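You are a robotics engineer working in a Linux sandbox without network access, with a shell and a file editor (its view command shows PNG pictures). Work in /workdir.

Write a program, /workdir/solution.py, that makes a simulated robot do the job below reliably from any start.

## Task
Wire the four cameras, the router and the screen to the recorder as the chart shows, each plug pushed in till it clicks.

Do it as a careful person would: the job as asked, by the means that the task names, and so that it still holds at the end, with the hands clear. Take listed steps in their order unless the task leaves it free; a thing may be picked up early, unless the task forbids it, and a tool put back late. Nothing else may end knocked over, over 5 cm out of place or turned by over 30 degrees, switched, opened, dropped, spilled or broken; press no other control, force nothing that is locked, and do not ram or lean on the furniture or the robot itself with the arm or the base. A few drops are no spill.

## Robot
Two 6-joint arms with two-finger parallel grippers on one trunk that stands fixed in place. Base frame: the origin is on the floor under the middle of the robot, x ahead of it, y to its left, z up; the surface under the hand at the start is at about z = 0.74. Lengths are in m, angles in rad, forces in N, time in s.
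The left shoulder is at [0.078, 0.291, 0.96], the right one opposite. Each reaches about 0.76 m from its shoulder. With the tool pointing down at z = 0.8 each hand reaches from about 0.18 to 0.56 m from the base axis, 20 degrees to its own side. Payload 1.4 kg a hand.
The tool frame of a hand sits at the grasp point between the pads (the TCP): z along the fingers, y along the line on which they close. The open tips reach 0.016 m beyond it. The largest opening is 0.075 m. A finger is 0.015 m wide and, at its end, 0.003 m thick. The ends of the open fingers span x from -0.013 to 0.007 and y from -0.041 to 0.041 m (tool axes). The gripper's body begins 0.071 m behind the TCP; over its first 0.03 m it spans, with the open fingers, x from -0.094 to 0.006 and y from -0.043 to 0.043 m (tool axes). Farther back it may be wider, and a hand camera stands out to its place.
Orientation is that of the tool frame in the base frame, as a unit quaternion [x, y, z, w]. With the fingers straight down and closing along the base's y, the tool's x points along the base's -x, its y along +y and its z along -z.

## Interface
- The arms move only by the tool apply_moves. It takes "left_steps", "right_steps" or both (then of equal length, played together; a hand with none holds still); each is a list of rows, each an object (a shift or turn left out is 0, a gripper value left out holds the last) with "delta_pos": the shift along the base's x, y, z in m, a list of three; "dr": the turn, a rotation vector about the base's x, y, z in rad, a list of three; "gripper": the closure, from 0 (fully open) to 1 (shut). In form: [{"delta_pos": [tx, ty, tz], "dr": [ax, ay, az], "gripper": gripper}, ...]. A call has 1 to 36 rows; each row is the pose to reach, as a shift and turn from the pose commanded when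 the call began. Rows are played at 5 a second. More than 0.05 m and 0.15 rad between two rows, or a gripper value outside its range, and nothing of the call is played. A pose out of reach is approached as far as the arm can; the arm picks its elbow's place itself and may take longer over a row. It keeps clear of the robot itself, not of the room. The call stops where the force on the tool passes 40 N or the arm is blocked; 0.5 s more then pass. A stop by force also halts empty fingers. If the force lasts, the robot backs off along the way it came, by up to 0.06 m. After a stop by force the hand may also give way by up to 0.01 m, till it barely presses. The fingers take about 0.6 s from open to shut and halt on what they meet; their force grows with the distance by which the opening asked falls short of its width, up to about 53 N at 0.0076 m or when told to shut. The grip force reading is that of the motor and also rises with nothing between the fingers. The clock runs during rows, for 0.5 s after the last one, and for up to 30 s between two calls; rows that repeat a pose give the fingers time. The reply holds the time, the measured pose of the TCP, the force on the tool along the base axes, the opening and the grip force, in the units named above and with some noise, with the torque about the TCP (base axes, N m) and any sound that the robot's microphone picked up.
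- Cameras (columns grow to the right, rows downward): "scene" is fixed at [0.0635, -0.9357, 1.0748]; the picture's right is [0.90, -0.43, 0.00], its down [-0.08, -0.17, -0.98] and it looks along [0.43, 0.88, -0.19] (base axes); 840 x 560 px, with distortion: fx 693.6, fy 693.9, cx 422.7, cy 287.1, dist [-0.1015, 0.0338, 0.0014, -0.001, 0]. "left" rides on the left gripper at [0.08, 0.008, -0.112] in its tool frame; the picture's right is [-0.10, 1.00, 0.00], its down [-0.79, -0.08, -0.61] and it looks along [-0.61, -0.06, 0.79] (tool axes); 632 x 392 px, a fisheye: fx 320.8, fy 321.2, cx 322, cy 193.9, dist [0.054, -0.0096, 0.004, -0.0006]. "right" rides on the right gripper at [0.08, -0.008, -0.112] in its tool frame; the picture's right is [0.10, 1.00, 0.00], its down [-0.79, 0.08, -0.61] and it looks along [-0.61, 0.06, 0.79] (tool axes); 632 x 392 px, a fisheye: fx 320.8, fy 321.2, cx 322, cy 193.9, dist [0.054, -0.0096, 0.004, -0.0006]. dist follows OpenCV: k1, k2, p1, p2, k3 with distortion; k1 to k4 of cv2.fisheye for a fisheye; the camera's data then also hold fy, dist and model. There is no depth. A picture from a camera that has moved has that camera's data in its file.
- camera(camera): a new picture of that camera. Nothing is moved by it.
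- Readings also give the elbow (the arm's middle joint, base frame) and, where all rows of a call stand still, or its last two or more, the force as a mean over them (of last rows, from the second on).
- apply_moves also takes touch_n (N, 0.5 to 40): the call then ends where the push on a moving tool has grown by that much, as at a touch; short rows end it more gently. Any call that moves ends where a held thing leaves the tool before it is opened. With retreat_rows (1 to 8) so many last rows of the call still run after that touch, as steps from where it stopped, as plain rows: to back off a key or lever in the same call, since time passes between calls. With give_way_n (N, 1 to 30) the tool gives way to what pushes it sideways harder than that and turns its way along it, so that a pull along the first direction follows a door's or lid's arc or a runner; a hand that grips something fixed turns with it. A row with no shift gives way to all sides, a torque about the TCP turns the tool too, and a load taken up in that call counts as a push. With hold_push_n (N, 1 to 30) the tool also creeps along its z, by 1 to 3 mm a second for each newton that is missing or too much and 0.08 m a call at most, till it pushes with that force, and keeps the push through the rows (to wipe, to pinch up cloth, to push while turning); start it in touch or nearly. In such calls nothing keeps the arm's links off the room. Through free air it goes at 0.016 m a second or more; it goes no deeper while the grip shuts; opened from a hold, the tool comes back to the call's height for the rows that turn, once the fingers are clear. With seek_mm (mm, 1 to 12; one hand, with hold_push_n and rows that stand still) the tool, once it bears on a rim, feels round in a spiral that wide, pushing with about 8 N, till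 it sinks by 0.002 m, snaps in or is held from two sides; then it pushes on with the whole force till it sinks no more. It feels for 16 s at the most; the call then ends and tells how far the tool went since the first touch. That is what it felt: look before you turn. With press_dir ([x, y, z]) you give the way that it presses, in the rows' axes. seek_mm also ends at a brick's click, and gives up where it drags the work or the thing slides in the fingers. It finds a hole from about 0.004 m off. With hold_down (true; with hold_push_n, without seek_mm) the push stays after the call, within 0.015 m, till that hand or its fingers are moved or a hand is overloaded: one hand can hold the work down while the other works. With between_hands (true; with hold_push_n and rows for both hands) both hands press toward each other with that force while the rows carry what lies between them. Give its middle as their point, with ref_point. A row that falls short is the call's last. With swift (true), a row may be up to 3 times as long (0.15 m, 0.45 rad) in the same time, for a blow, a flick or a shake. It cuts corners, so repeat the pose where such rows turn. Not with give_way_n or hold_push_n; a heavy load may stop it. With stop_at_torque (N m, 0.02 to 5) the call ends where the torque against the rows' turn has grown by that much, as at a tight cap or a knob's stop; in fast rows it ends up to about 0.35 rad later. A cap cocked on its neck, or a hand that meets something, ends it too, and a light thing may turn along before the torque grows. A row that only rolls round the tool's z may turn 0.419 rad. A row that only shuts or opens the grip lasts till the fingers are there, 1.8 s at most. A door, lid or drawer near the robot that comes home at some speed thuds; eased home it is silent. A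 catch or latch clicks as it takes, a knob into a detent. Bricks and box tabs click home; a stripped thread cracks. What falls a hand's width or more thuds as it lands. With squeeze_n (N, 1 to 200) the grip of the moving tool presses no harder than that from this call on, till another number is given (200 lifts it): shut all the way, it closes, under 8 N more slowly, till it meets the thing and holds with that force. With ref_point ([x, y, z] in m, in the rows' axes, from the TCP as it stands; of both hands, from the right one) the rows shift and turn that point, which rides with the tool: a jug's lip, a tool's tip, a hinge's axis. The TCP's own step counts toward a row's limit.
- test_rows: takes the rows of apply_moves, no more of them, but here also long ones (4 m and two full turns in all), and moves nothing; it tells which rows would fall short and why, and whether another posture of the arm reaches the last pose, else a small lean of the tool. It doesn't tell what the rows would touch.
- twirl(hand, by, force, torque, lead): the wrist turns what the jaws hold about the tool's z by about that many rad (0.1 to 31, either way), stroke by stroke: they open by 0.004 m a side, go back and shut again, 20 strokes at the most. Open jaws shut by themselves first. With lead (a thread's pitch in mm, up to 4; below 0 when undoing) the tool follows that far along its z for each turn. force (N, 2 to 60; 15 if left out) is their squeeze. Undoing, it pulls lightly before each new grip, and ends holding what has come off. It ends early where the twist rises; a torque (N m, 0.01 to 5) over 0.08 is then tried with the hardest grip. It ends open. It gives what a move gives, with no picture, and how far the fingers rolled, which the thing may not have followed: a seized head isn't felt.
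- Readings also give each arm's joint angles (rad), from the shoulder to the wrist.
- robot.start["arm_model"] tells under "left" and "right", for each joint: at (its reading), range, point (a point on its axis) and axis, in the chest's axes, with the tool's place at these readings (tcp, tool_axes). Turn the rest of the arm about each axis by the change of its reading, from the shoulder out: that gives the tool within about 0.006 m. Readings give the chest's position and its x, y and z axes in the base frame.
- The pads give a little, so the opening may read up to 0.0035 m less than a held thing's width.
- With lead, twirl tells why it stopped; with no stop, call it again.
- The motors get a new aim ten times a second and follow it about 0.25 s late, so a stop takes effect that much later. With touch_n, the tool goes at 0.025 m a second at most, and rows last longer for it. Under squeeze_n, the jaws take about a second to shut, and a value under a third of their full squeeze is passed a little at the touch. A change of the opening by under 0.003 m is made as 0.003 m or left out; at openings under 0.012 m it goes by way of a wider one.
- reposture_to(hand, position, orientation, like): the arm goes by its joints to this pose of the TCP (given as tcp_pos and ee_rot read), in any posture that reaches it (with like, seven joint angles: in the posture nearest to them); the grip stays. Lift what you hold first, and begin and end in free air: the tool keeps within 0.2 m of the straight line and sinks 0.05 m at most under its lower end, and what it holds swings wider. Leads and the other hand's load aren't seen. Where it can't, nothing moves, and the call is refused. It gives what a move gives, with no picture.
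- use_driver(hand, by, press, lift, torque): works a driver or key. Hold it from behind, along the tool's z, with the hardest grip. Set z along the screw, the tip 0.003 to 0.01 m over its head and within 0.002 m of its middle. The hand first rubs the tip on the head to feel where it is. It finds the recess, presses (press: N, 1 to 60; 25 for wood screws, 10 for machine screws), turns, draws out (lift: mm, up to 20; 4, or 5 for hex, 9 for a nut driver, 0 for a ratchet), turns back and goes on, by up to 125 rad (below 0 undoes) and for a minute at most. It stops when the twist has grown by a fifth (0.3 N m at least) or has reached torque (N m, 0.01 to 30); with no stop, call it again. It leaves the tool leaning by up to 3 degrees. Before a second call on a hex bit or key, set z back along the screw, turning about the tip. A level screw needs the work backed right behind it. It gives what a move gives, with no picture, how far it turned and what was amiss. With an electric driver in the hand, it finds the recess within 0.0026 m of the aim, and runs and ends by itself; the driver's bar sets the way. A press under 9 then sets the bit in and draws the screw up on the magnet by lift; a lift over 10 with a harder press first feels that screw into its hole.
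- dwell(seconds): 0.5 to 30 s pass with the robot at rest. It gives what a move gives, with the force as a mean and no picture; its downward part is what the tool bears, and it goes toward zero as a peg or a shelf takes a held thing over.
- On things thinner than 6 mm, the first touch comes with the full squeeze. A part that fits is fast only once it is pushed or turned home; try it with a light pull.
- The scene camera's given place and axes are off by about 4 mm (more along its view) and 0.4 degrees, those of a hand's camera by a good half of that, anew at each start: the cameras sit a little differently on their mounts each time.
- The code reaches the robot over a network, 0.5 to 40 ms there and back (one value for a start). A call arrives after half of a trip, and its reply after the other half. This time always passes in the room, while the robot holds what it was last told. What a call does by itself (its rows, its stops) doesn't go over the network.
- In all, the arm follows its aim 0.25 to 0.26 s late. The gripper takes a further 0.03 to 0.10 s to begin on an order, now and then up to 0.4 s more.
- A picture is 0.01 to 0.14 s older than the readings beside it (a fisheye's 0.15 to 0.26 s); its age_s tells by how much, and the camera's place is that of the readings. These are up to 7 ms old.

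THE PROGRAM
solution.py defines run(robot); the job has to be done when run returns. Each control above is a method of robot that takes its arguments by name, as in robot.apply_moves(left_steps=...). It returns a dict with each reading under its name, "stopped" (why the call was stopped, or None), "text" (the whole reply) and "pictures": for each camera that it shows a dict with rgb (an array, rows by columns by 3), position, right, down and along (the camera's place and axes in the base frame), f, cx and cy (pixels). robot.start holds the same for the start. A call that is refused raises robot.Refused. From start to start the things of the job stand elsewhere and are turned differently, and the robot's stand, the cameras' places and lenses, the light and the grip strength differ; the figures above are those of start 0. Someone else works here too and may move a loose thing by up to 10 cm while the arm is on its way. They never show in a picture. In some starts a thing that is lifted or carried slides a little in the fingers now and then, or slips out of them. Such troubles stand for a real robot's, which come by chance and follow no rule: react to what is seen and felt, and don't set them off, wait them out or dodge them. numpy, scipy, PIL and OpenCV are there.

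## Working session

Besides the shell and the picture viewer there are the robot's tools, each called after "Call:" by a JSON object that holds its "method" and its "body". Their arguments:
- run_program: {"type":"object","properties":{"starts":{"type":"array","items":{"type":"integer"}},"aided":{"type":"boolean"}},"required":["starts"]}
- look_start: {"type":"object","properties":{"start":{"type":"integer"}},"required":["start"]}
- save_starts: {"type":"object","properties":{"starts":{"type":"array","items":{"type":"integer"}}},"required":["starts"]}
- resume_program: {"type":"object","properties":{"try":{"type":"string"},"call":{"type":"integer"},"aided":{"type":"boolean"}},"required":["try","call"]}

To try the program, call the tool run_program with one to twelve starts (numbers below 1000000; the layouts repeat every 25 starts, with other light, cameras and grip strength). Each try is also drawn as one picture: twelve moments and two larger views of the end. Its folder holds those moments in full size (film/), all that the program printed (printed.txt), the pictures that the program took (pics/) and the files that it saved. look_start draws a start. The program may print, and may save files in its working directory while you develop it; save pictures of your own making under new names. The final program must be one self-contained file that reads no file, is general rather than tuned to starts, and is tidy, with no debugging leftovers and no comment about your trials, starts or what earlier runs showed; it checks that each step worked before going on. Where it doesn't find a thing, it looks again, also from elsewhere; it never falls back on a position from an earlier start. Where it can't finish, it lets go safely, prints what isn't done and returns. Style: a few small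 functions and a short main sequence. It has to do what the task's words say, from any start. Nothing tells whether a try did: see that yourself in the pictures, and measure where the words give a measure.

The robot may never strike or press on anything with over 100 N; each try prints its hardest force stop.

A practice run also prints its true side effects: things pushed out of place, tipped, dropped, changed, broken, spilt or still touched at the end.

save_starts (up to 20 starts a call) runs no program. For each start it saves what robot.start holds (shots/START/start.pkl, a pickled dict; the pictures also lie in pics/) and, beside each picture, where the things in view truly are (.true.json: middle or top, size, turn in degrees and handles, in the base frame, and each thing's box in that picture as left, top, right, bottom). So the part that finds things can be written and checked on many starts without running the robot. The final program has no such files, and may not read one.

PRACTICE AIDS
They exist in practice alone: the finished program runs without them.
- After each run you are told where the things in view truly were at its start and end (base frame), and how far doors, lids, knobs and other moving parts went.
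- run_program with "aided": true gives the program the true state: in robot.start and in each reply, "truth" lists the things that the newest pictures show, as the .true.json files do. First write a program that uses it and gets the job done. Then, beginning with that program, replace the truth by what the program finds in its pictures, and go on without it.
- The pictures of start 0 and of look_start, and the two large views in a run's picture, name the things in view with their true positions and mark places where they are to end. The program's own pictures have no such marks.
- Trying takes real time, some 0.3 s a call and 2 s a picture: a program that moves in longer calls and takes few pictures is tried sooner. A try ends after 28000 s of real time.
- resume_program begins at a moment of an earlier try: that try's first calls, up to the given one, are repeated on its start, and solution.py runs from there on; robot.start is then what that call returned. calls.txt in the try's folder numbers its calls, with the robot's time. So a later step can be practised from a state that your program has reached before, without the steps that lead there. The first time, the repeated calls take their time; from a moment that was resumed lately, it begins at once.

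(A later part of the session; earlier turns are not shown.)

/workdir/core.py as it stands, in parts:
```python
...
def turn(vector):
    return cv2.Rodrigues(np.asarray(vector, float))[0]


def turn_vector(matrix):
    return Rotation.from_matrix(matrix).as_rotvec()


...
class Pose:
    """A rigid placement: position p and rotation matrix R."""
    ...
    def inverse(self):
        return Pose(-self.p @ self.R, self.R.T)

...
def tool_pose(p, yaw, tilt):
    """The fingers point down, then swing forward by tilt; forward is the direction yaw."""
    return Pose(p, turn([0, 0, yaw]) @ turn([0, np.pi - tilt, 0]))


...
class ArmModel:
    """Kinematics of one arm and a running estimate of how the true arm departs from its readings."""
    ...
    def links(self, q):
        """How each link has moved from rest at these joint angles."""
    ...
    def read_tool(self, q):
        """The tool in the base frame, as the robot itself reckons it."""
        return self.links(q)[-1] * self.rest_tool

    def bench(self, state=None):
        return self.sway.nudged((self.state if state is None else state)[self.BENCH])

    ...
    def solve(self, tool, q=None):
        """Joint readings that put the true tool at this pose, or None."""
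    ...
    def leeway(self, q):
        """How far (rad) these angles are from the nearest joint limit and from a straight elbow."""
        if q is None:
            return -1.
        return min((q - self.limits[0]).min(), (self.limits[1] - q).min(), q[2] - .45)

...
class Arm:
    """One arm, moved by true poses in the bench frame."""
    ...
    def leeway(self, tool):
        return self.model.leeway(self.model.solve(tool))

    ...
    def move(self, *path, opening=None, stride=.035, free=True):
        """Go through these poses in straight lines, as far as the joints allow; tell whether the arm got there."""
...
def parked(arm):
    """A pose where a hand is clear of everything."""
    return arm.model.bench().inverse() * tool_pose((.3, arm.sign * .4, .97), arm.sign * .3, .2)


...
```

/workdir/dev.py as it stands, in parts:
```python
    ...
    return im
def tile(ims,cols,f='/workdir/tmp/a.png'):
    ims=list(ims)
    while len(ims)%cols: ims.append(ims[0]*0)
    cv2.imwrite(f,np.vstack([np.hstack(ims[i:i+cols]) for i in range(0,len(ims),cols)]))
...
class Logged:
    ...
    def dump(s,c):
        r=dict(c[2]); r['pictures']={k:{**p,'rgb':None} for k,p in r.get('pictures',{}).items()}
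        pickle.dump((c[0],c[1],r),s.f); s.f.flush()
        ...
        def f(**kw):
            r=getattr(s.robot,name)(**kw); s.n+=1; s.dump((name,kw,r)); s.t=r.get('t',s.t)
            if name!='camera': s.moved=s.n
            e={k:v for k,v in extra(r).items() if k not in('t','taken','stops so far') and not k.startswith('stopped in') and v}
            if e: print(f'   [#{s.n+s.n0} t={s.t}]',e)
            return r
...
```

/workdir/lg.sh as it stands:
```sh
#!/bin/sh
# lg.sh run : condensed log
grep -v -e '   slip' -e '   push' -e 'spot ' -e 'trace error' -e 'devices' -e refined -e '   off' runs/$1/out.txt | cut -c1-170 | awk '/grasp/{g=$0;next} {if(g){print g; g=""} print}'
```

```bash
cd /workdir && ./lg.sh 014_start1 | grep -v -e measure; ./lg.sh 014_start2 | grep -v -e measure
```

```text
[  16   37.1] ===== 0 ('white', 'ROUTER') {} resume at 16
[  20   47.7] grasp left grip [-8.3  0.   8.7] tilt 0.76 rev False lean 0.15 open 0.031 leeway 1.03 room 0.006
[  25   56.8] shut 0.0154 54.5 pad [2.4 0.  7.2] tilt 0.76 tipz 5.2
[  34   71.6] felt -0.6
[  41   83.4] enter True (0, 0.001) [ 4.6 -1.2  1.3] [-8.6, 2.4, 3.2]
   [#49 t=89.8] {'heard': 'snap'}
[  50   91.3] press True [15.2  1.5 -0.8]
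[  53   94.4] PLUGGED ROUTER
[  53   94.4] ===== 1 ('white', 'NET') {} resume at 52
[  57  103.2] grasp left grip [-8.3  0.   8.7] tilt 0.76 rev False lean 0 open 0.034 leeway 0.95 room 0.028
[  62  112.0] shut 0.0151 54.5 pad [0.3 0.  4.2] tilt 0.76 tipz 3.7
[  71  126.7] felt -0.7
[  80  141.1] enter True (0, 0.001) [ 3.6 -1.4  1.2] [-7.3, 1.3, 3.6]
   [#90 t=150.2] {'heard': 'snap'}
[  91  151.7] press True [16.   2.9 -0.1]
[  94  155.0] PLUGGED NET
[  94  155.0] ===== 2 ('black', 'MONITOR') {} resume at 93
[  99  167.7] grasp right grip [-8.3  0.   8.7] tilt 0.76 rev False lean 0 open 0.038 leeway 0.79 room 0.032
[ 103  175.3] shut 0.019 53.5 pad [-1.2 -0.   0.5] tilt 0.76 tipz -0.6
[ 112  190.1] felt -2.7
[ 117  198.9] enter True (0, 0.001) [2.4 0.  0.4] [-9.4, 1.1, 4.9]
   [#123 t=203.5] {'heard': 'snap'}
[ 124  205.1] press True [10.3 -0.  -0.8]
[ 127  208.3] PLUGGED MONITOR
[ 127  208.3] ===== 3 ('black', 'SCREEN') {} resume at 126
[ 131  216.4] grasp right grip [-8.3  0.   8.7] tilt 0.76 rev False lean 0 open 0.038 leeway 0.79 room 0.059
[ 135  223.7] shut 0.019 54.1 pad [-0.7 -0.   0.5] tilt 0.76 tipz -0.3
[ 144  238.5] felt -2.4
[ 147  244.6] enter True (0, 0.001) [ 2.4 -0.5  0.7] [-8.0, 0.4, 4.7]
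   [#155 t=250.8] {'heard': 'snap'}
[ 156  252.3] press True [10.  -0.1 -1.2]
[ 159  255.6] PLUGGED SCREEN
[ 159  255.6] ===== 4 ('yellow', '2') {} resume at 158
[ 175  287.3] grasp right grip [-8.3  0.   8.7] tilt 0.76 rev False lean 0 open 0.024 leeway 0.46 room 0.086
[ 180  295.7] shut 0.0146 54.0 pad [10.8  0.  10.9] tilt 0.76 tipz 10.5
[ 185  302.5] FAILED 2
[ 189  313.5] laid [-174.8 -150.2   50.1] ypr[51.4 -0.6 -0.6]
[ 193  321.7] grasp right grip [-12.3   0.    8.7] tilt 0.76 rev False lean 0 open 0.024 leeway 0.58 room 0.073
[ 197  329.1] shut 0.0151 54.2 pad [-4.1 -0.   0.4] tilt 0.76 tipz -0.5
[ 206  343.3] felt -0.9
[ 211  351.9] enter True (0, 0.001) [3.8 0.7 1.2] [-7.7, -3.0, 3.5]
   [#221 t=360.9] {'heard': 'snap'}
[ 222  362.5] press True [15.1 -0.8 -1.8]
[ 225  366.1] PLUGGED 2
[ 225  366.1] ===== 5 ('yellow', 'YARD', (-0.21, 0)) {} resume at 224
[ 229  373.9] grasp right grip [-8.3  0.   8.7] tilt 0.76 rev False lean 0 open 0.034 leeway 0.34 room 0.092
[ 233  381.4] shut 0.0151 53.8 pad [-1.  -0.   1.4] tilt 0.76 tipz -0.2
[ 238  393.7] laid [-170.6   18.8  199.3] ypr[13.5 15.2  6.2]
[ 238  393.7] ===== 6 ('red', '4') {} resume at 238
[ 242  399.1] grasp right grip [-8.7  0.  11.1] tilt 0.40 rev False lean -0.15 open 0.037 leeway 0.06 room 0.027
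red lead to 4: the plug is not where it was seen
[ 254  429.3] grasp right grip [-8.7  0.  11.1] tilt 0.40 rev False lean -0.15 open 0.037 leeway 0.08 room 0.041
[ 259  440.4] shut 0.0 41.6 pad [-4.3 -0.  21.1] tilt 0.40 tipz 18.8
red lead to 4: the fingers did not close on the plug alone
[ 273  469.5] grasp right grip [-8.7  0.  11.1] tilt 0.40 rev False lean -0.15 open 0.037 leeway 0.08 room 0.040
[ 278  479.2] shut 0.0 41.6 pad [-11.   -0.   23.1] tilt 0.40 tipz 20.2
red lead to 4: the fingers did not close on the plug alone
[ 292  508.2] grasp right grip [-8.7  0.  11.1] tilt 0.40 rev False lean -0.15 open 0.031 leeway 0.07 room 0.042
[ 297  513.5] shut 0.0 41.8 pad [-19.7   0.  123.5] tilt 0.40 tipz 127.1
red lead to 4: the fingers did not close on the plug alone
[ 299  515.6] ===== 7 ('red', 'JETTY') {} resume at 299
[ 301  516.9] grasp left grip [-4.3  0.   8.7] tilt 0.76 rev False lean 0 open 0.024 leeway 0.92 room 0.073
red lead to JETTY: the plug is not where it was seen
[ 313  536.9] grasp left grip [-8.3  0.   8.7] tilt 0.76 rev False lean 0 open 0.034 leeway 0.93 room 0.047
red lead to JETTY: the plug is not where it was seen
[ 321  547.7] grasp left grip [-8.3  0.   8.7] tilt 0.76 rev False lean 0 open 0.034 leeway 0.94 room 0.046
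red lead to JETTY: the plug is not where it was seen
[ 332  568.5] grasp left grip [-8.3  0.   8.7] tilt 0.76 rev False lean 0 open 0.036 leeway 0.82 room 0.033
red lead to JETTY: the plug is not where it was seen
[ 335  571.5] ===== 8 ('yellow', 'YARD') {} resume at 334
[ 338  576.6] grasp right grip [-8.3  0.   8.7] tilt 0.76 rev False lean 0 open 0.024 leeway 0.80 room 0.083
yellow lead to YARD: the plug is not where it was seen
[ 348  587.3] grasp left grip [-8.3  0.   8.7] tilt 0.76 rev False lean 0 open 0.027 leeway 0.11 room 0.087
[ 348  587.3] move failed left [-172.5   78.4   40.7] ypr[-135.8   43.5 -180. ]
yellow lead to YARD: the way to the plug is barred
[ 348  587.3] move failed left [-230.  180.  140.] ypr[180.   17.2 180. ]
[ 348  587.3] move failed left [-170.   60.  140.] ypr[180.   17.2 180. ]
[ 348  587.3] move failed left [-170.  180.  140.] ypr[180.   17.2 180. ]
[ 348  587.3] move failed left [-290.   60.  140.] ypr[180.   17.2 180. ]
[ 348  587.3] move failed left [-230.  -60.  140.] ypr[180.   17.2 180. ]
[ 348  587.3] move failed left [-290.  180.  140.] ypr[180.   17.2 180. ]
[ 348  587.3] move failed left [-290.  -60.  140.] ypr[180.   17.2 180. ]
[ 348  587.3] move failed left [-230.  300.  140.] ypr[180.   17.2 180. ]
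[ 348  587.3] move failed left [-170.  300.  140.] ypr[180.   17.2 180. ]
[ 348  587.3] move failed left [-290.  300.  140.] ypr[180.   17.2 180. ]
[ 348  587.3] move failed left [-213.8  485.1  235.5] ypr[-162.7   12.  -179.7]
[ 348  587.3] move failed left [-213.8  485.1  235.5] ypr[-162.7   12.  -179.7]
[ 348  587.3] move failed left [-213.8  485.1  235.5] ypr[-162.7   12.  -179.7]
[ 355  594.7] move failed left [-230.   60.  140.] ypr[180.   17.2 180. ]
yellow lead to YARD: no loose plug is in sight
[ 355  594.7] move failed left [-230.  180.  140.] ypr[180.   17.2 180. ]
[ 355  594.7] move failed left [-170.   60.  140.] ypr[180.   17.2 180. ]
[ 355  594.7] move failed left [-170.  180.  140.] ypr[180.   17.2 180. ]
[ 355  594.7] move failed left [-290.   60.  140.] ypr[180.   17.2 180. ]
[ 355  594.7] move failed left [-230.  -60.  140.] ypr[180.   17.2 180. ]
[ 355  594.7] move failed left [-290.  180.  140.] ypr[180.   17.2 180. ]
[ 355  594.7] move failed left [-290.  -60.  140.] ypr[180.   17.2 180. ]
[ 355  594.7] move failed left [-230.  300.  140.] ypr[180.   17.2 180. ]
[ 355  594.7] move failed left [-170.  300.  140.] ypr[180.   17.2 180. ]
[ 355  594.7] move failed left [-290.  300.  140.] ypr[180.   17.2 180. ]
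[ 355  594.7] move failed left [-213.8  485.1  235.5] ypr[-162.7   12.  -179.7]
[ 355  594.7] move failed left [-213.8  485.1  235.5] ypr[-162.7   12.  -179.7]
[ 355  594.7] move failed left [-213.8  485.1  235.5] ypr[-162.7   12.  -179.7]
[ 362  599.0] move failed left [-230.   60.  140.] ypr[180.   17.2 180. ]
yellow lead to YARD: no loose plug is in sight
[ 362  599.0] ===== 9 ('blue', 'GATE') {} resume at 362
[ 362  599.0] move failed left [-230.   60.  140.] ypr[180.   17.2 180. ]
[ 362  599.0] move failed left [-170.   60.  140.] ypr[180.   17.2 180. ]
[ 362  599.0] move failed left [-230.  180.  140.] ypr[180.   17.2 180. ]
[ 362  599.0] move failed left [-170.  180.  140.] ypr[180.   17.2 180. ]
[ 362  599.0] move failed left [-290.   60.  140.] ypr[180.   17.2 180. ]
[ 362  599.0] move failed left [-230.  -60.  140.] ypr[180.   17.2 180. ]
[ 362  599.0] move failed left [-290.  180.  140.] ypr[180.   17.2 180. ]
[ 362  599.0] move failed left [-230.  300.  140.] ypr[180.   17.2 180. ]
[ 362  599.0] move failed left [-170.  300.  140.] ypr[180.   17.2 180. ]
[ 362  599.0] move failed left [-290.  -60.  140.] ypr[180.   17.2 180. ]
[ 362  599.0] move failed left [-290.  300.  140.] ypr[180.   17.2 180. ]
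[ 362  599.0] move failed left [-213.8  485.1  235.5] ypr[-162.7   12.  -179.7]
[ 362  599.0] move failed left [-213.8  485.1  235.5] ypr[-162.7   12.  -179.7]
[ 362  599.0] move failed left [-213.8  485.1  235.5] ypr[-162.7   12.  -179.7]
blue lead to GATE: no loose plug is in sight
[ 369  603.1] move failed left [-230.   60.  140.] ypr[180.   17.2 180. ]
[ 369  603.1] move failed left [-170.   60.  140.] ypr[180.   17.2 180. ]
[ 369  603.1] move failed left [-230.  180.  140.] ypr[180.   17.2 180. ]
[ 369  603.1] move failed left [-170.  180.  140.] ypr[180.   17.2 180. ]
[ 369  603.1] move failed left [-290.   60.  140.] ypr[180.   17.2 180. ]
[ 369  603.1] move failed left [-230.  -60.  140.] ypr[180.   17.2 180. ]
[ 369  603.1] move failed left [-290.  180.  140.] ypr[180.   17.2 180. ]
[ 369  603.1] move failed left [-230.  300.  140.] ypr[180.   17.2 180. ]
[ 369  603.1] move failed left [-170.  300.  140.] ypr[180.   17.2 180. ]
[ 369  603.1] move failed left [-290.  -60.  140.] ypr[180.   17.2 180. ]
[ 369  603.1] move failed left [-290.  300.  140.] ypr[180.   17.2 180. ]
[ 369  603.1] move failed left [-213.8  485.1  235.5] ypr[-162.7   12.  -179.7]
[ 369  603.1] move failed left [-213.8  485.1  235.5] ypr[-162.7   12.  -179.7]
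[ 369  603.1] move failed left [-213.8  485.1  235.5] ypr[-162.7   12.  -179.7]
blue lead to GATE: no loose plug is in sight
[ 376  606.9] move failed left [-170.   60.  140.] ypr[180.   17.2 180. ]
[ 376  606.9] move failed left [-230.  180.  140.] ypr[180.   17.2 180. ]
[ 376  606.9] move failed left [-170.  180.  140.] ypr[180.   17.2 180. ]
[ 376  606.9] move failed left [-290.   60.  140.] ypr[180.   17.2 180. ]
[ 376  606.9] move failed left [-230.  -60.  140.] ypr[180.   17.2 180. ]
[ 376  606.9] move failed left [-290.  180.  140.] ypr[180.   17.2 180. ]
[ 376  606.9] move failed left [-230.  300.  140.] ypr[180.   17.2 180. ]
[ 376  606.9] move failed left [-170.  300.  140.] ypr[180.   17.2 180. ]
[ 376  606.9] move failed left [-290.  -60.  140.] ypr[180.   17.2 180. ]
[ 376  606.9] move failed left [-290.  300.  140.] ypr[180.   17.2 180. ]
[ 376  606.9] move failed left [-213.8  485.1  235.5] ypr[-162.7   12.  -179.7]
[ 376  606.9] move failed left [-213.8  485.1  235.5] ypr[-162.7   12.  -179.7]
[ 376  606.9] move failed left [-213.8  485.1  235.5] ypr[-162.7   12.  -179.7]
[ 383  610.7] move failed left [-230.   60.  140.] ypr[180.   17.2 180. ]
blue lead to GATE: no loose plug is in sight
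[ 383  610.7] move failed left [-170.   60.  140.] ypr[180.   17.2 180. ]
[ 383  610.7] move failed left [-230.  180.  140.] ypr[180.   17.2 180. ]
[ 383  610.7] move failed left [-170.  180.  140.] ypr[180.   17.2 180. ]
[ 383  610.7] move failed left [-290.   60.  140.] ypr[180.   17.2 180. ]
[ 383  610.7] move failed left [-230.  -60.  140.] ypr[180.   17.2 180. ]
[ 383  610.7] move failed left [-290.  180.  140.] ypr[180.   17.2 180. ]
[ 383  610.7] move failed left [-230.  300.  140.] ypr[180.   17.2 180. ]
[ 383  610.7] move failed left [-170.  300.  140.] ypr[180.   17.2 180. ]
[ 383  610.7] move failed left [-290.  -60.  140.] ypr[180.   17.2 180. ]
[ 383  610.7] move failed left [-290.  300.  140.] ypr[180.   17.2 180. ]
[ 383  610.7] move failed left [-213.8  485.1  235.5] ypr[-162.7   12.  -179.7]
[ 383  610.7] move failed left [-213.8  485.1  235.5] ypr[-162.7   12.  -179.7]
[ 383  610.7] move failed left [-213.8  485.1  235.5] ypr[-162.7   12.  -179.7]
[ 390  614.8] move failed left [-230.   60.  140.] ypr[180.   17.2 180. ]
blue lead to GATE: no loose plug is in sight
[ 390  614.8] ===== 10 ('blue', '1') {} resume at 390
[ 390  614.8] move failed left [-230.   60.  140.] ypr[180.   17.2 180. ]
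[ 390  614.8] move failed left [-170.   60.  140.] ypr[180.   17.2 180. ]
[ 390  614.8] move failed left [-230.  180.  140.] ypr[180.   17.2 180. ]
[ 390  614.8] move failed left [-170.  180.  140.] ypr[180.   17.2 180. ]
[ 390  614.8] move failed left [-290.   60.  140.] ypr[180.   17.2 180. ]
[ 390  614.8] move failed left [-230.  -60.  140.] ypr[180.   17.2 180. ]
[ 390  614.8] move failed left [-290.  180.  140.] ypr[180.   17.2 180. ]
[ 390  614.8] move failed left [-230.  300.  140.] ypr[180.   17.2 180. ]
[ 390  614.8] move failed left [-170.  300.  140.] ypr[180.   17.2 180. ]
[ 390  614.8] move failed left [-290.  -60.  140.] ypr[180.   17.2 180. ]
[ 390  614.8] move failed left [-290.  300.  140.] ypr[180.   17.2 180. ]
[ 390  614.8] move failed left [-213.8  485.1  235.5] ypr[-162.7   12.  -179.7]
[ 390  614.8] move failed left [-213.8  485.1  235.5] ypr[-162.7   12.  -179.7]
[ 390  614.8] move failed left [-213.8  485.1  235.5] ypr[-162.7   12.  -179.7]
blue lead to 1: no loose plug is in sight
[ 407  624.0] move failed left [-230.  180.  140.] ypr[180.   17.2 180. ]
[ 407  624.0] move failed left [-170.  180.  140.] ypr[180.   17.2 180. ]
[ 407  624.0] move failed left [-290.   60.  140.] ypr[180.   17.2 180. ]
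[ 407  624.0] move failed left [-230.  -60.  140.] ypr[180.   17.2 180. ]
[ 407  624.0] move failed left [-290.  180.  140.] ypr[180.   17.2 180. ]
[ 407  624.0] move failed left [-230.  300.  140.] ypr[180.   17.2 180. ]
[ 407  624.0] move failed left [-170.  300.  140.] ypr[180.   17.2 180. ]
[ 407  624.0] move failed left [-290.  -60.  140.] ypr[180.   17.2 180. ]
[ 407  624.0] move failed left [-290.  300.  140.] ypr[180.   17.2 180. ]
[ 407  624.0] move failed left [-213.8  485.1  235.5] ypr[-162.7   12.  -179.7]
[ 407  624.0] move failed left [-213.8  485.1  235.5] ypr[-162.7   12.  -179.7]
[ 407  624.0] move failed left [-213.8  485.1  235.5] ypr[-162.7   12.  -179.7]
blue lead to 1: no loose plug is in sight
[ 422  631.3] move failed left [-230.  180.  140.] ypr[180.   17.2 180. ]
[ 422  631.3] move failed left [-170.  180.  140.] ypr[180.   17.2 180. ]
[ 422  631.3] move failed left [-290.   60.  140.] ypr[180.   17.2 180. ]
[ 422  631.3] move failed left [-230.  -60.  140.] ypr[180.   17.2 180. ]
[ 422  631.3] move failed left [-290.  180.  140.] ypr[180.   17.2 180. ]
[ 422  631.3] move failed left [-230.  300.  140.] ypr[180.   17.2 180. ]
[ 422  631.3] move failed left [-170.  300.  140.] ypr[180.   17.2 180. ]
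[ 422  631.3] move failed left [-290.  -60.  140.] ypr[180.   17.2 180. ]
[ 422  631.3] move failed left [-290.  300.  140.] ypr[180.   17.2 180. ]
[ 422  631.3] move failed left [-213.8  485.1  235.5] ypr[-162.7   12.  -179.7]
[ 422  631.3] move failed left [-213.8  485.1  235.5] ypr[-162.7   12.  -179.7]
[ 422  631.3] move failed left [-213.8  485.1  235.5] ypr[-162.7   12.  -179.7]
blue lead to 1: no loose plug is in sight
[ 439  639.5] move failed left [-230.  180.  140.] ypr[180.   17.2 180. ]
[ 439  639.5] move failed left [-170.  180.  140.] ypr[180.   17.2 180. ]
[ 439  639.5] move failed left [-290.   60.  140.] ypr[180.   17.2 180. ]
[ 439  639.5] move failed left [-230.  -60.  140.] ypr[180.   17.2 180. ]
[ 439  639.5] move failed left [-290.  180.  140.] ypr[180.   17.2 180. ]
[ 439  639.5] move failed left [-230.  300.  140.] ypr[180.   17.2 180. ]
< truncated lines 215-257 >
..., 0.0025) [-0.4 -1.7 -6.4] [-7.9, 0.1, 2.4]
[ 145  237.7] drawn True [-13.4   1.4   0.3]
[ 153  249.7] felt 0.2
[ 162  264.1] enter True (0, -0.0005) [ 4.  -0.2  0.4] [-11.2, -0.5, 7.9]
   [#168 t=268.7] {'heard': 'snap'}
[ 169  270.2] press True [10.  -0.1 -1.5]
[ 172  273.5] PLUGGED MONITOR
[ 172  273.5] ===== 3 ('black', 'SCREEN') {} resume at 171
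[ 176  281.6] grasp right grip [-8.3  0.   8.7] tilt 0.76 rev False lean 0 open 0.038 leeway 0.37 room 0.037
[ 181  290.1] shut 0.0193 54.7 pad [ 0.2 -0.   2.8] tilt 0.76 tipz 1.5
[ 190  303.4] felt -2.9
[ 195  312.3] enter True (0, 0.001) [3.2 1.2 0.6] [-8.6, -0.6, 6.8]
   [#201 t=317.1] {'heard': 'snap'}
[ 202  318.6] press True [10.1  0.6 -0.5]
[ 205  321.9] PLUGGED SCREEN
[ 205  321.9] ===== 4 ('yellow', '2') {} resume at 204
[ 209  330.7] grasp right grip [-8.3  0.   8.7] tilt 0.76 rev False lean 0 open 0.034 leeway 0.44 room 0.050
[ 214  339.1] shut 0.0151 54.9 pad [ 0.7 -0.   4.6] tilt 0.76 tipz 1.3
[ 223  353.3] felt -2.4
[ 232  367.6] enter False (0, 0.001) [4.1 1.5 4.9] [-6.9, -2.6, 4.0]
[ 235  372.2] drawn True [-38.1  -3.5 -11.7]
[ 239  376.8] FAILED 2
[ 243  387.7] laid [-109.7 -150.4   57.8] ypr[51.5 -1.  -1.2]
[ 247  395.5] grasp right grip [-8.3  0.   8.7] tilt 0.76 rev False lean 0 open 0.034 leeway 0.26 room 0.045
[ 252  403.8] shut 0.0151 55.4 pad [-2.  -0.   1.6] tilt 0.76 tipz 1.1
[ 261  416.9] felt -2.6
[ 270  431.0] enter True (0, 0.001) [ 1.4  0.6 -1.2] [-9.0, -2.4, 4.1]
   [#278 t=437.3] {'heard': 'snap'}
[ 279  438.8] press True [14.9  0.9 -0.9]
[ 282  442.1] PLUGGED 2
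[ 282  442.1] ===== 5 ('yellow', 'YARD', (-0.21, 0)) {} resume at 281
[ 287  455.0] grasp left grip [-8.3  0.   8.7] tilt 0.76 rev False lean 0 open 0.034 leeway 0.71 room 0.038
[ 292  462.2] shut 0.0151 54.9 pad [ 4.6 -0.   4.4] tilt 0.76 tipz 2.3
[ 296  468.6] move failed left [ -86.7 -246.1  245.7] ypr[ 162.2   53.7 -166.8]
[ 296  468.6] laid [ -82.2 -250.4  193.6] ypr[-27.  -10.8  -7.9]
[ 296  468.6] ===== 6 ('red', '4') {} resume at 296
[ 296  468.6] move failed left [-230.  -60.  140.] ypr[180.   17.2 180. ]
[ 296  468.6] move failed left [-170.  -60.  140.] ypr[180.   17.2 180. ]
[ 296  468.6] move failed left [-149.7  445.3  232.8] ypr[-162.    13.2 -179.5]
[ 296  468.6] move failed left [-149.7  445.3  232.8] ypr[-162.    13.2 -179.5]
[ 296  468.6] move failed left [-149.7  445.3  232.8] ypr[-162.    13.2 -179.5]
[ 318  487.7] move failed left [-230.  180.  140.] ypr[180.   17.2 180. ]
[ 318  487.7] move failed left [-170.  180.  140.] ypr[180.   17.2 180. ]
[ 318  487.7] move failed left [-290.  180.  140.] ypr[180.   17.2 180. ]
[ 318  487.7] move failed left [-230.  300.  140.] ypr[180.   17.2 180. ]
[ 318  487.7] move failed left [-170.  300.  140.] ypr[180.   17.2 180. ]
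[ 318  487.7] move failed left [-290.  300.  140.] ypr[180.   17.2 180. ]
red lead to 4: no loose plug is in sight
[ 318  487.7] move failed left [-230.  -60.  140.] ypr[180.   17.2 180. ]
[ 318  487.7] move failed left [-170.  -60.  140.] ypr[180.   17.2 180. ]
[ 318  487.7] move failed left [-149.7  445.3  232.8] ypr[-162.    13.2 -179.5]
[ 318  487.7] move failed left [-149.7  445.3  232.8] ypr[-162.    13.2 -179.5]
[ 318  487.7] move failed left [-149.7  445.3  232.8] ypr[-162.    13.2 -179.5]
[ 341  499.8] move failed left [-230.  180.  140.] ypr[180.   17.2 180. ]
[ 341  499.8] move failed left [-170.  180.  140.] ypr[180.   17.2 180. ]
[ 341  499.8] move failed left [-290.  180.  140.] ypr[180.   17.2 180. ]
[ 341  499.8] move failed left [-230.  300.  140.] ypr[180.   17.2 180. ]
[ 341  499.8] move failed left [-170.  300.  140.] ypr[180.   17.2 180. ]
[ 341  499.8] move failed left [-290.  300.  140.] ypr[180.   17.2 180. ]
red lead to 4: no loose plug is in sight
[ 341  499.8] move failed left [-170.  -60.  140.] ypr[180.   17.2 180. ]
[ 341  499.8] move failed left [-149.7  445.3  232.8] ypr[-162.    13.2 -179.5]
[ 341  499.8] move failed left [-149.7  445.3  232.8] ypr[-162.    13.2 -179.5]
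[ 341  499.8] move failed left [-149.7  445.3  232.8] ypr[-162.    13.2 -179.5]
[ 364  511.5] move failed left [-230.  180.  140.] ypr[180.   17.2 180. ]
[ 364  511.5] move failed left [-170.  180.  140.] ypr[180.   17.2 180. ]
[ 364  511.5] move failed left [-290.  180.  140.] ypr[180.   17.2 180. ]
[ 364  511.5] move failed left [-230.  300.  140.] ypr[180.   17.2 180. ]
[ 364  511.5] move failed left [-170.  300.  140.] ypr[180.   17.2 180. ]
[ 364  511.5] move failed left [-290.  300.  140.] ypr[180.   17.2 180. ]
[ 364  511.5] move failed left [-230.  -60.  140.] ypr[180.   17.2 180. ]
red lead to 4: no loose plug is in sight
[ 364  511.5] move failed left [-170.  -60.  140.] ypr[180.   17.2 180. ]
[ 364  511.5] move failed left [-149.7  445.3  232.8] ypr[-162.    13.2 -179.5]
[ 364  511.5] move failed left [-149.7  445.3  232.8] ypr[-162.    13.2 -179.5]
[ 364  511.5] move failed left [-149.7  445.3  232.8] ypr[-162.    13.2 -179.5]
[ 387  523.5] move failed left [-230.  180.  140.] ypr[180.   17.2 180. ]
[ 387  523.5] move failed left [-170.  180.  140.] ypr[180.   17.2 180. ]
[ 387  523.5] move failed left [-290.  180.  140.] ypr[180.   17.2 180. ]
[ 387  523.5] move failed left [-230.  300.  140.] ypr[180.   17.2 180. ]
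[ 387  523.5] move failed left [-170.  300.  140.] ypr[180.   17.2 180. ]
[ 387  523.5] move failed left [-290.  300.  140.] ypr[180.   17.2 180. ]
[ 387  523.5] move failed left [-230.  -60.  140.] ypr[180.   17.2 180. ]
red lead to 4: no loose plug is in sight
[ 387  523.5] ===== 7 ('red', 'JETTY') {} resume at 387
[ 387  523.5] move failed left [-149.7  445.3  232.8] ypr[-162.    13.2 -179.5]
[ 387  523.5] move failed left [-149.7  445.3  232.8] ypr[-162.    13.2 -179.5]
[ 387  523.5] move failed left [-149.7  445.3  232.8] ypr[-162.    13.2 -179.5]
[ 423  543.7] move failed left [-230.  300.  140.] ypr[180.   17.2 180. ]
[ 423  543.7] move failed left [-170.  300.  140.] ypr[180.   17.2 180. ]
[ 423  543.7] move failed left [-290.  300.  140.] ypr[180.   17.2 180. ]
red lead to JETTY: no loose plug is in sight
[ 423  543.7] move failed left [-149.7  445.3  232.8] ypr[-162.    13.2 -179.5]
[ 423  543.7] move failed left [-149.7  445.3  232.8] ypr[-162.    13.2 -179.5]
[ 423  543.7] move failed left [-149.7  445.3  232.8] ypr[-162.    13.2 -179.5]
[ 457  561.4] move failed left [-230.  300.  140.] ypr[180.   17.2 180. ]
[ 457  561.4] move failed left [-170.  300.  140.] ypr[180.   17.2 180. ]
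[ 457  561.4] move failed left [-290.  300.  140.] ypr[180.   17.2 180. ]
red lead to JETTY: no loose plug is in sight
[ 457  561.4] move failed left [-149.7  445.3  232.8] ypr[-162.    13.2 -179.5]
[ 457  561.4] move failed left [-149.7  445.3  232.8] ypr[-162.    13.2 -179.5]
[ 457  561.4] move failed left [-149.7  445.3  232.8] ypr[-162.    13.2 -179.5]
[ 489  577.6] move failed left [-230.  300.  140.] ypr[180.   17.2 180. ]
[ 489  577.6] move failed left [-170.  300.  140.] ypr[180.   17.2 180. ]
[ 489  577.6] move failed left [-290.  300.  140.] ypr[180.   17.2 180. ]
[ 489  577.6] move failed left [-149.7  445.3  232.8] ypr[-162.    13.2 -179.5]
[ 489  577.6] move failed left [-149.7  445.3  232.8] ypr[-162.    13.2 -179.5]
[ 489  577.6] move failed left [-149.7  445.3  232.8] ypr[-162.    13.2 -179.5]
red lead to JETTY: no loose plug is in sight
[ 523  594.6] move failed left [-230.  300.  140.] ypr[180.   17.2 180. ]
[ 523  594.6] move failed left [-170.  300.  140.] ypr[180.   17.2 180. ]
[ 523  594.6] move failed left [-290.  300.  140.] ypr[180.   17.2 180. ]
[ 523  594.6] move failed left [-149.7  445.3  232.8] ypr[-162.    13.2 -179.5]
[ 523  594.6] move failed left [-149.7  445.3  232.8] ypr[-162.    13.2 -179.5]
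[ 523  594.6] move failed left [-149.7  445.3  232.8] ypr[-162.    13.2 -179.5]
red lead to JETTY: no loose plug is in sight
[ 525  595.8] ===== 8 ('yellow', 'YARD') {} resume at 524
[ 526  596.6] move failed left [-230.   60.  140.] ypr[180.   17.2 180. ]
[ 526  596.6] move failed left [-230.  -60.  140.] ypr[180.   17.2 180. ]
[ 526  596.6] move failed left [-290.   60.  140.] ypr[180.   17.2 180. ]
[ 526  596.6] move failed left [-290.  -60.  140.] ypr[180.   17.2 180. ]
[ 526  596.6] move failed left [-170.   60.  140.] ypr[180.   17.2 180. ]
[ 526  596.6] move failed left [-170.  -60.  140.] ypr[180.   17.2 180. ]
[ 526  596.6] move failed left [-230.  180.  140.] ypr[180.   17.2 180. ]
[ 526  596.6] move failed left [-290.  180.  140.] ypr[180.   17.2 180. ]
[ 526  596.6] move failed left [-170.  180.  140.] ypr[180.   17.2 180. ]
[ 526  596.6] move failed left [-230.  300.  140.] ypr[180.   17.2 180. ]
[ 526  596.6] move failed left [-149.7  445.3  232.8] ypr[-162.    13.2 -179.5]
[ 526  596.6] move failed left [-149.7  445.3  232.8] ypr[-162.    13.2 -179.5]
[ 526  596.6] move failed left [-149.7  445.3  232.8] ypr[-162.    13.2 -179.5]
[ 529  599.2] move failed left [-290.  300.  140.] ypr[180.   17.2 180. ]
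[ 529  599.2] move failed left [-149.7  445.3  232.8] ypr[-162.    13.2 -179.5]
[ 529  599.2] move failed left [-149.7  445.3  232.8] ypr[-162.    13.2 -179.5]
[ 529  599.2] move failed left [-149.7  445.3  232.8] ypr[-162.    13.2 -179.5]
[ 532  601.3] move failed left [-170.  300.  140.] ypr[180.   17.2 180. ]
[ 532  601.3] move failed left [-149.7  445.3  232.8] ypr[-162.    13.2 -179.5]
[ 532  601.3] move failed left [-149.7  445.3  232.8] ypr[-162.    13.2 -179.5]
[ 532  601.3] move failed left [-149.7  445.3  232.8] ypr[-162.    13.2 -179.5]
yellow lead to YARD: no loose plug is in sight
[ 535  603.2] move failed left [-230.   60.  140.] ypr[180.   17.2 180. ]
[ 535  603.2] move failed left [-230.  -60.  140.] ypr[180.   17.2 180. ]
[ 535  603.2] move failed left [-290.   60.  140.] ypr[180.   17.2 180. ]
[ 535  603.2] move failed left [-290.  -60.  140.] ypr[180.   17.2 180. ]
[ 535  603.2] move failed left [-170.   60.  140.] ypr[180.   17.2 180. ]
[ 535  603.2] move failed left [-170.  -60.  140.] ypr[180.   17.2 180. ]
[ 535  603.2] move failed left [-230.  180.  140.] ypr[180.   17.2 180. ]
[ 535  603.2] move failed left [-290.  180.  140.] ypr[180.   17.2 180. ]
[ 535  603.2] move failed left [-170.  180.  140.] ypr[180.   17.2 180. ]
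[ 535  603.2] move failed left [-230.  300.  140.] ypr[180.   17.2 180. ]
[ 535  603.2] move failed left [-149.7  445.3  232.8] ypr[-162.    13.2 -179.5]
[ 535  603.2] move failed left [-149.7  445.3  232.8] ypr[-162.    13.2 -179.5]
[ 535  603.2] move failed left [-149.7  445.3  232.8] ypr[-162.    13.2 -179.5]
[ 538  605.5] move failed left [-290.  300.  140.] ypr[180.   17.2 180. ]
[ 538  605.5] move failed left [-149.7  445.3  232.8] ypr[-162.    13.2 -179.5]
[ 538  605.5] move failed left [-149.7  445.3  232.8] ypr[-162.    13.2 -179.5]
[ 538  605.5] move failed left [-149.7  445.3  232.8] ypr[-162.    13.2 -179.5]
[ 541  607.3] move failed left [-170.  300.  140.] ypr[180.   17.2 180. ]
[ 541  607.3] move failed left [-149.7  445.3  232.8] ypr[-162.    13.2 -179.5]
[ 541  607.3] move failed left [-149.7  445.3  232.8] ypr[-162.    13.2 -179.5]
[ 541  607.3] move failed left [-149.7  445.3  232.8] ypr[-162.    13.2 -179.5]
yellow lead to YARD: no loose plug is in sight
[ 546  610.0] move failed left [-290.   60.  140.] ypr[180.   17.2 180. ]
[ 546  610.0] move failed left [-290.  -60.  140.] ypr[180.   17.2 180. ]
[ 546  610.0] move failed left [-170.   60.  140.] ypr[180.   17.2 180. ]
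[ 546  610.0] move failed left [-170.  -60.  140.] ypr[180.   17.2 180. ]
[ 546  610.0] move failed left [-230.  180.  140.] ypr[180.   17.2 180. ]
[ 546  610.0] move failed left [-290.  180.  140.] ypr[180.   17.2 180. ]
[ 546  610.0] move failed left [-170.  180.  140.] ypr[180.   17.2 180. ]
[ 546  610.0] move failed left [-230.  300.  140.] ypr[180.   17.2 180. ]
[ 546  610.0] move failed left [-149.7  445.3  232.8] ypr[-162.    13.2 -179.5]
[ 546  610.0] move failed left [-149.7  445.3  232.8] ypr[-162.    13.2 -179.5]
[ 546  610.0] move failed left [-149.7  445.3  232.8] ypr[-162.    13.2 -179.5]
[ 549  612.1] move failed left [-290.  300.  140.] ypr[180.   17.2 180. ]
[ 549  612.1] move failed left [-149.7  445.3  232.8] ypr[-162.    13.2 -179.5]
[ 549  612.1] move failed left [-149.7  445.3  232.8] ypr[-162.    13.2 -179.5]
[ 549  612.1] move failed left [-149.7  445.3  232.8] ypr[-162.    13.2 -179.5]
[ 552  613.9] move failed left [-170.  300.  140.] ypr[180.   17.2 180. ]
[ 552  613.9] move failed left [-149.7  445.3  232.8] ypr[-162.    13.2 -179.5]
[ 552  613.9] move failed left [-149.7  445.3  232.8] ypr[-162.    13.2 -179.5]
[ 552  613.9] move failed left [-149.7  445.3  232.8] ypr[-162.    13.2 -179.5]
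[ 555  615.7] move failed left [-230.   60.  140.] ypr[180.   17.2 180. ]
yellow lead to YARD: no loose plug is in sight
[ 555  615.7] move failed left [-230.  -60.  140.] ypr[180.   17.2 180. ]
[ 555  615.7] move failed left [-290.   60.  140.] ypr[180.   17.2 180. ]
[ 555  615.7] move failed left [-290.  -60.  140.] ypr[180.   17.2 180. ]
[ 555  615.7] move failed left [-170.   60.  140.] ypr[180.   17.2 180. ]
[ 555  615.7] move failed left [-170.  -60.  140.] ypr[180.   17.2 180. ]
[ 555  615.7] move failed left [-230.  180.  140.] ypr[180.   17.2 180. ]
[ 555  615.7] move failed left [-290.  180.  140.] ypr[180.   17.2 180. ]
[ 555  615.7] move failed left [-170.  180.  140.] ypr[180.   17.2 180. ]
[ 555  615.7] move failed left [-230.  300.  140.] ypr[180.   17.2 180. ]
[ 555  615.7] move failed left [-149.7  445.3  232.8] ypr[-162.    13.2 -179.5]
[ 555  615.7] move failed left [-149.7  445.3  232.8] ypr[-162.    13.2 -179.5]
[ 555  615.7] move failed left [-149.7  445.3  232.8] ypr[-162.    13.2 -179.5]
[ 558  618.5] move failed left [-290.  300.  140.] ypr[180.   17.2 180. ]
[ 558  618.5] move failed left [-149.7  445.3  232.8] ypr[-162.    13.2 -179.5]
[ 558  618.5] move failed left [-149.7  445.3  232.8] ypr[-162.    13.2 -179.5]
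[ 558  618.5] move failed left [-149.7  445.3  232.8] ypr[-162.    13.2 -179.5]
[ 561  620.6] move failed left [-170.  300.  140.] ypr[180.   17.2 180. ]
[ 561  620.6] move failed left [-149.7  445.3  232.8] ypr[-162.    13.2 -179.5]
[ 561  620.6] move failed left [-149.7  445.3  232.8] ypr[-162.    13.2 -179.5]
[ 561  620.6] move failed left [-149.7  445.3  232.8] ypr[-162.    13.2 -179.5]
[ 564  622.5] move failed left [-230.   60.  140.] ypr[180.   17.2 180. ]
yellow lead to YARD: no loose plug is in sight
[ 564  622.5] move failed left [-149.7  445.3  232.8] ypr[-162.    13.2 -179.5]
[ 564  622.5] move failed left [-149.7  445.3  232.8] ypr[-162.    13.2 -179.5]
[ 564  622.5] move failed left [-149.7  445.3  232.8] ypr[-162.    13.2 -179.5]
not done: no plug is home in 1
not done: no plug is home in 3
not done: no plug is home in 4
not done: no plug is home in GATE
not done: no plug is home in JETTY
not done: no plug is home in PORCH
not done: no plug is home in YARD
[ 564  622.5] END real 1462 cpu 70 missing {'YARD', 'JETTY', '4', '1', '3', 'GATE', 'PORCH'}
```

```bash
cd /workdir && cp solution.py stub.py && cat > solution.py <<'E'
import sys; sys.path.insert(0,'/workdir')
from core import *
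import pickle,time
def run(robot):
    rng=np.random.default_rng(0); out=[]; t0=time.time()
    arms=[Arm(robot,s) for s in ('left','right')]
    for a in arms: a.move(parked(a))
    for a,N in zip(arms,(700,200)):
        m=a.model; B=m.bench().inverse()
        a.move(B*tool_pose((.40,a.sign*.2,.90),0,.2))
        q0=a.aim; P0=m.read_tool(q0); n=0
        while n<N:
            P=tool_pose((rng.uniform(.1,.36),a.sign*rng.uniform(-.28,.45),rng.uniform(.74,.92)),rng.uniform(-2.2,2.2),rng.uniform(-.3,.85))*Pose(R=turn([rng.choice([0,0,.35,-.35]),0,0]))
            q=m.solve(B*P)
            if m.leeway(q)<.02: continue
            n+=1
            qs=[q0+s*(q-q0) for s in np.r_[.15,.3,np.linspace(.4,1,34)]]
            rows=[{"delta_pos":(T.p-P0.p).tolist(),"dr":turn_vector(T.R@P0.R.T).tolist()} for T in map(m.read_tool,qs)]
            try: r=robot.test_rows(**{a.side+'_steps':rows})
            except robot.Refused as e: print('refused',e); continue
            r={k:v for k,v in r.items() if k!='pictures'}
            out.append((a.side,qs,r))
            if n<3: print(r, time.time()-t0)
            if time.time()-t0>900 and a.side=='left' or time.time()-t0>1100: break
        a.move(parked(a))
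    pickle.dump((out,{k:v for k,v in robot.start.items()}),open('body.pkl','wb'))
    print(len(out),time.time()-t0)
E
```

```text
(no output)
```

Call:
{"method": "run_program", "body": {"starts": [9]}}

```text
start 9: the program ran to its end; ended at 41 s after 906 calls; force stops 0; side effects: none; picture: runs/015_start9/film.png
truly, at the start (base frame, m): blue lead middle [0.356, 0.192, 0.743]; blue plug middle [0.304, 0.05, 0.746], turned 167.0 degrees; blue plug middle [0.343, 0.042, 0.746], turned 167.0 degrees; yellow lead middle [0.4, -0.244, 0.743]; yellow plug middle [0.384, -0.093, 0.746], turned 1.0 degrees; yellow plug middle [0.424, -0.097, 0.746], turned -2.0 degrees; green lead middle [0.279, -0.3, 0.743]; green plug middle [0.306, -0.151, 0.746], turned -18.0 degrees; green plug middle [0.344, -0.164, 0.746], turned -18.0 degrees; red lead middle [0.417, 0.163, 0.743]; red plug middle [0.384, 0.016, 0.746], turned 175.0 degrees; red plug middle [0.424, 0.012, 0.746], turned 175.0 degrees; white lead middle [0.503, 0.137, 0.743]; white plug middle [0.472, -0.006, 0.746], turned 166.0 degrees; white plug middle [0.511, -0.015, 0.746], turned 166.0 degrees; black lead middle [0.467, -0.244, 0.743]
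truly, at the end (base frame, m): blue lead middle [0.356, 0.192, 0.743]; blue plug middle [0.304, 0.05, 0.746], turned 167.0 degrees; blue plug middle [0.343, 0.042, 0.746], turned 167.0 degrees; yellow lead middle [0.4, -0.244, 0.743]; yellow plug middle [0.384, -0.093, 0.746], turned 1.0 degrees; yellow plug middle [0.424, -0.097, 0.746], turned -2.0 degrees; green lead middle [0.279, -0.3, 0.743]; green plug middle [0.306, -0.151, 0.746], turned -18.0 degrees; green plug middle [0.344, -0.164, 0.746], turned -18.0 degrees; red lead middle [0.417, 0.163, 0.743]; red plug middle [0.384, 0.016, 0.746], turned 175.0 degrees; red plug middle [0.424, 0.012, 0.746], turned 175.0 degrees; white lead middle [0.503, 0.137, 0.743]; white plug middle [0.472, -0.006, 0.746], turned 166.0 degrees; white plug middle [0.511, -0.015, 0.746], turned 166.0 degrees; black lead middle [0.467, -0.244, 0.743]
{'stopped': None, 'text': 'every row is in reach', 'every row is in reach': ''} 7.01607346534729
{'stopped': None, 'text': "left hand would fall short: row 21, 22, 23, 24, 25, 26, 27, 28, 29, 30, 31, 32, 33, 34, 35, 36 (row 21: the arm would meet the robot's body; short by 0.01 m and 0.035 rad; no clear posture reaches the last pose from here)", 'left hand would fall short': "row 21, 22, 23, 24, 25, 26, 27, 28, 29, 30, 31, 32, 33, 34, 35, 36 (row 21: the arm would meet the robot's body; short by 0.01 m and 0.035 rad; no clear posture reaches the last pose from here)"} 7.233376979827881
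{'stopped': None, 'text': "right hand would fall short: row 27, 28, 29, 30, 31, 32, 33, 34, 35, 36 (row 27: the arm would meet the robot's body; short by 0.007 m and 0.052 rad; no clear posture reaches the last pose from here)", 'right hand would fall short': "row 27, 28, 29, 30, 31, 32, 33, 34, 35, 36 (row 27: the arm would meet the robot's body; short by 0.007 m and 0.052 rad; no clear posture reaches the last pose from here)"} 113.99538946151733
{'stopped': None, 'text': "right hand would fall short: row 32, 33, 34, 35, 36 (row 32: the arm would meet the robot's body; short by 0.006 m and 0.017 rad; no clear posture reaches the last pose from here; it does with the tool turned by [-0.192, 0.14, -0.105] rad about the base axes)", 'right hand would fall short': "row 32, 33, 34, 35, 36 (row 32: the arm would meet the robot's body; short by 0.006 m and 0.017 rad; no clear posture reaches the last pose from here; it does with the tool turned by [-0.192, 0.14, -0.105] rad about the base axes)"} 114.15183854103088
900 146.41787981987
```

```bash
cd /workdir && cp stub.py solution.py && cat > t17.py <<'E'
from dev import *
import re,collections
out,start=pickle.load(open('runs/015_start9/body.pkl','rb'))
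M={s:ArmModel(start,s) for s in ('left','right')}
m=M['left']; print(m.limits*1000); print(m.points*1000,m.axes,m.rest,m.rest_tool.p*1000)
why=collections.Counter(); data=[]
for side,qs,r in out:
    g=re.search(r'\(row (\d+): ([^;]*); short by ([\d.]+) m and ([\d.]+)',r['text'])
    why[g and g[2]]+=1
    if g and 'body' in g[2]: k=int(g[1])-1; data.append((side,qs,k,float(g[3]),float(g[4])))
    elif not g: data.append((side,qs,None,0,0))
print(why)
pickle.dump(data,open('tmp/body.pkl','wb'))
import matplotlib; matplotlib.use('Agg'); import matplotlib.pyplot as plt
fig,ax=plt.subplots(2,3,figsize=(16,10))
for j,(a,b) in zip((2,3,4),ax.T):
    H=[];F=[]
    for side,qs,k,_,_ in data:
        m=M[side]; sg=(1,1 if side=='left' else -1,1)
        q=qs[k-1] if k else qs[-1]
        (H if k else F).append(m.links(q)[j](m.points[j])*sg)
    H=np.array(H);F=np.array(F)
    a.plot(F[:,1],F[:,0],'g.',ms=2);a.scatter(H[:,1],H[:,0],c=H[:,2],s=8,cmap='jet');a.set_title(f'joint {j} y-x');a.axis('equal')
    b.plot(F[:,0],F[:,2],'g.',ms=2);b.scatter(H[:,0],H[:,2],c=H[:,1],s=8,cmap='jet');b.axis('equal')
plt.tight_layout();plt.savefig('tmp/a.png',dpi=80)
E
python3 t17.py
```

```text
[[-2583.1 -1535.9    34.9 -1535.9    34.9 -2059.5]
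 [ 3019.4  2059.5  3054.3  1535.9  3106.7  2059.5]]
[[  60.   300.1  919. ]
 [  77.6  290.6  959.9]
 [ 121.1  267.3 1219.2]
 [ 343.3  148.1 1226.9]
 [ 377.3  129.8 1152.5]
 [ 342.1  148.5 1117.7]] [[ 0.   0.  -1. ]
 [ 0.5  0.9  0. ]
 [ 0.5  0.9  0. ]
 [ 0.5  0.9  0. ]
 [ 0.9 -0.5 -0. ]
 [ 0.   0.   1. ]] [0.5 0.2 1.6 1.4 1.6 0.5] [296.4 148.6 987.2]
Counter({None: 568, "the arm would meet the robot's body": 330, 'the arm would meet the other arm': 2})Traceback (most recent call last):
  File "/workdir/t17.py", line 14, in <module>
    import matplotlib; matplotlib.use('Agg'); import matplotlib.pyplot as plt
    ^^^^^^^^^^^^^^^^^
ModuleNotFoundError: No module named 'matplotlib'
```

View /workdir/tmp/a.png

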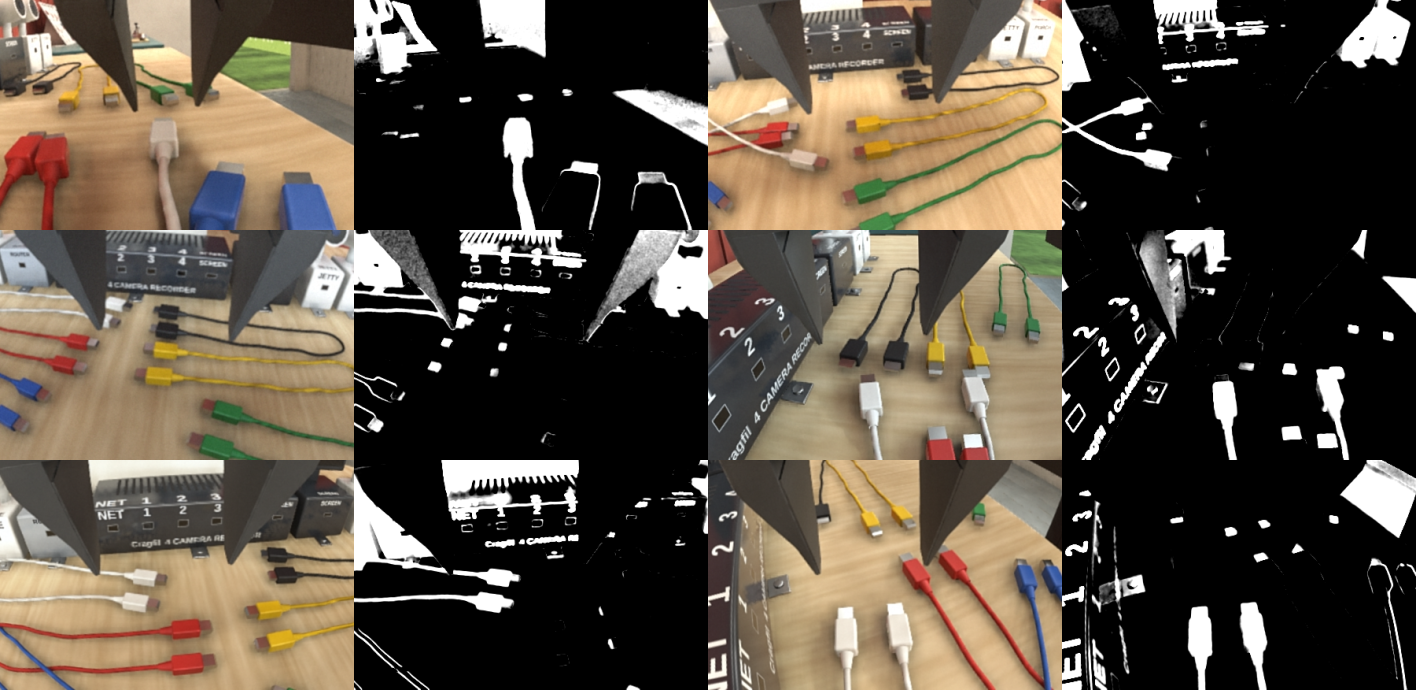

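```bash
cd /workdir && cat > plot.py <<'E'
import numpy as np,cv2
def scatter(sets,title='',size=480,lim=None,grid=.05):
    P=np.vstack([s[0] for s in sets]); lo,hi=(P.min(0),P.max(0)) if lim is None else map(np.array,lim); sc=(size-40)/(hi-lo).max()
    im=np.full((size,size,3),255,np.uint8); f=lambda p:(int(20+(p[0]-lo[0])*sc),int(size-20-(p[1]-lo[1])*sc))
    for k in (0,1):
        for g in np.arange(np.ceil(lo[k]/grid),(lo[k]+(hi-lo).max())/grid)*grid:
            a,b=((g,-9),(g,9)) if k==0 else ((-9,g),(9,g)); cv2.line(im,f(a),f(b),(225,225,225))
            cv2.putText(im,'%.2f'%g,(f(a)[0]-10,size-4) if k==0 else (0,f(a)[1]),0,.3,0)
    for p,c in sets:
        if not isinstance(c,tuple): c=cv2.applyColorMap(((c-c.min())/np.ptp(c)*255).astype(np.uint8)[:,None],cv2.COLORMAP_JET)[:,0].tolist(); r=2
        else: c=[c]*len(p); r=1
        for x,y in zip(p,c): cv2.circle(im,f(x),r,y,-1)
    cv2.putText(im,title,(40,14),0,.5,0); return im
E
python3 - <<'E'
from dev import *
from plot import *
out,start=pickle.load(open('runs/015_start9/body.pkl','rb')); data=pickle.load(open('tmp/body.pkl','rb'))
M={s:ArmModel(start,s) for s in ('left','right')}
A=[];B=[]
for j in (2,3,5):
    H=[];F=[]
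    for side,qs,k,_,_ in data:
        m=M[side]; sg=(1,1 if side=='left' else -1,1)
        q=qs[k-1] if k else qs[-1]
        (H if k else F).append(m.links(q)[j](m.points[j])*sg)
    H=np.array(H);F=np.array(F)
    A.append(scatter([(F[:,[1,0]],(150,150,150)),(H[:,[1,0]],H[:,2])],f'joint {j} y-x')); B.append(scatter([(F[:,[0,2]],(150,150,150)),(H[:,[0,2]],H[:,1])],'x-z'))
tile(A+B,3)
E
```

```text
(no output)
```

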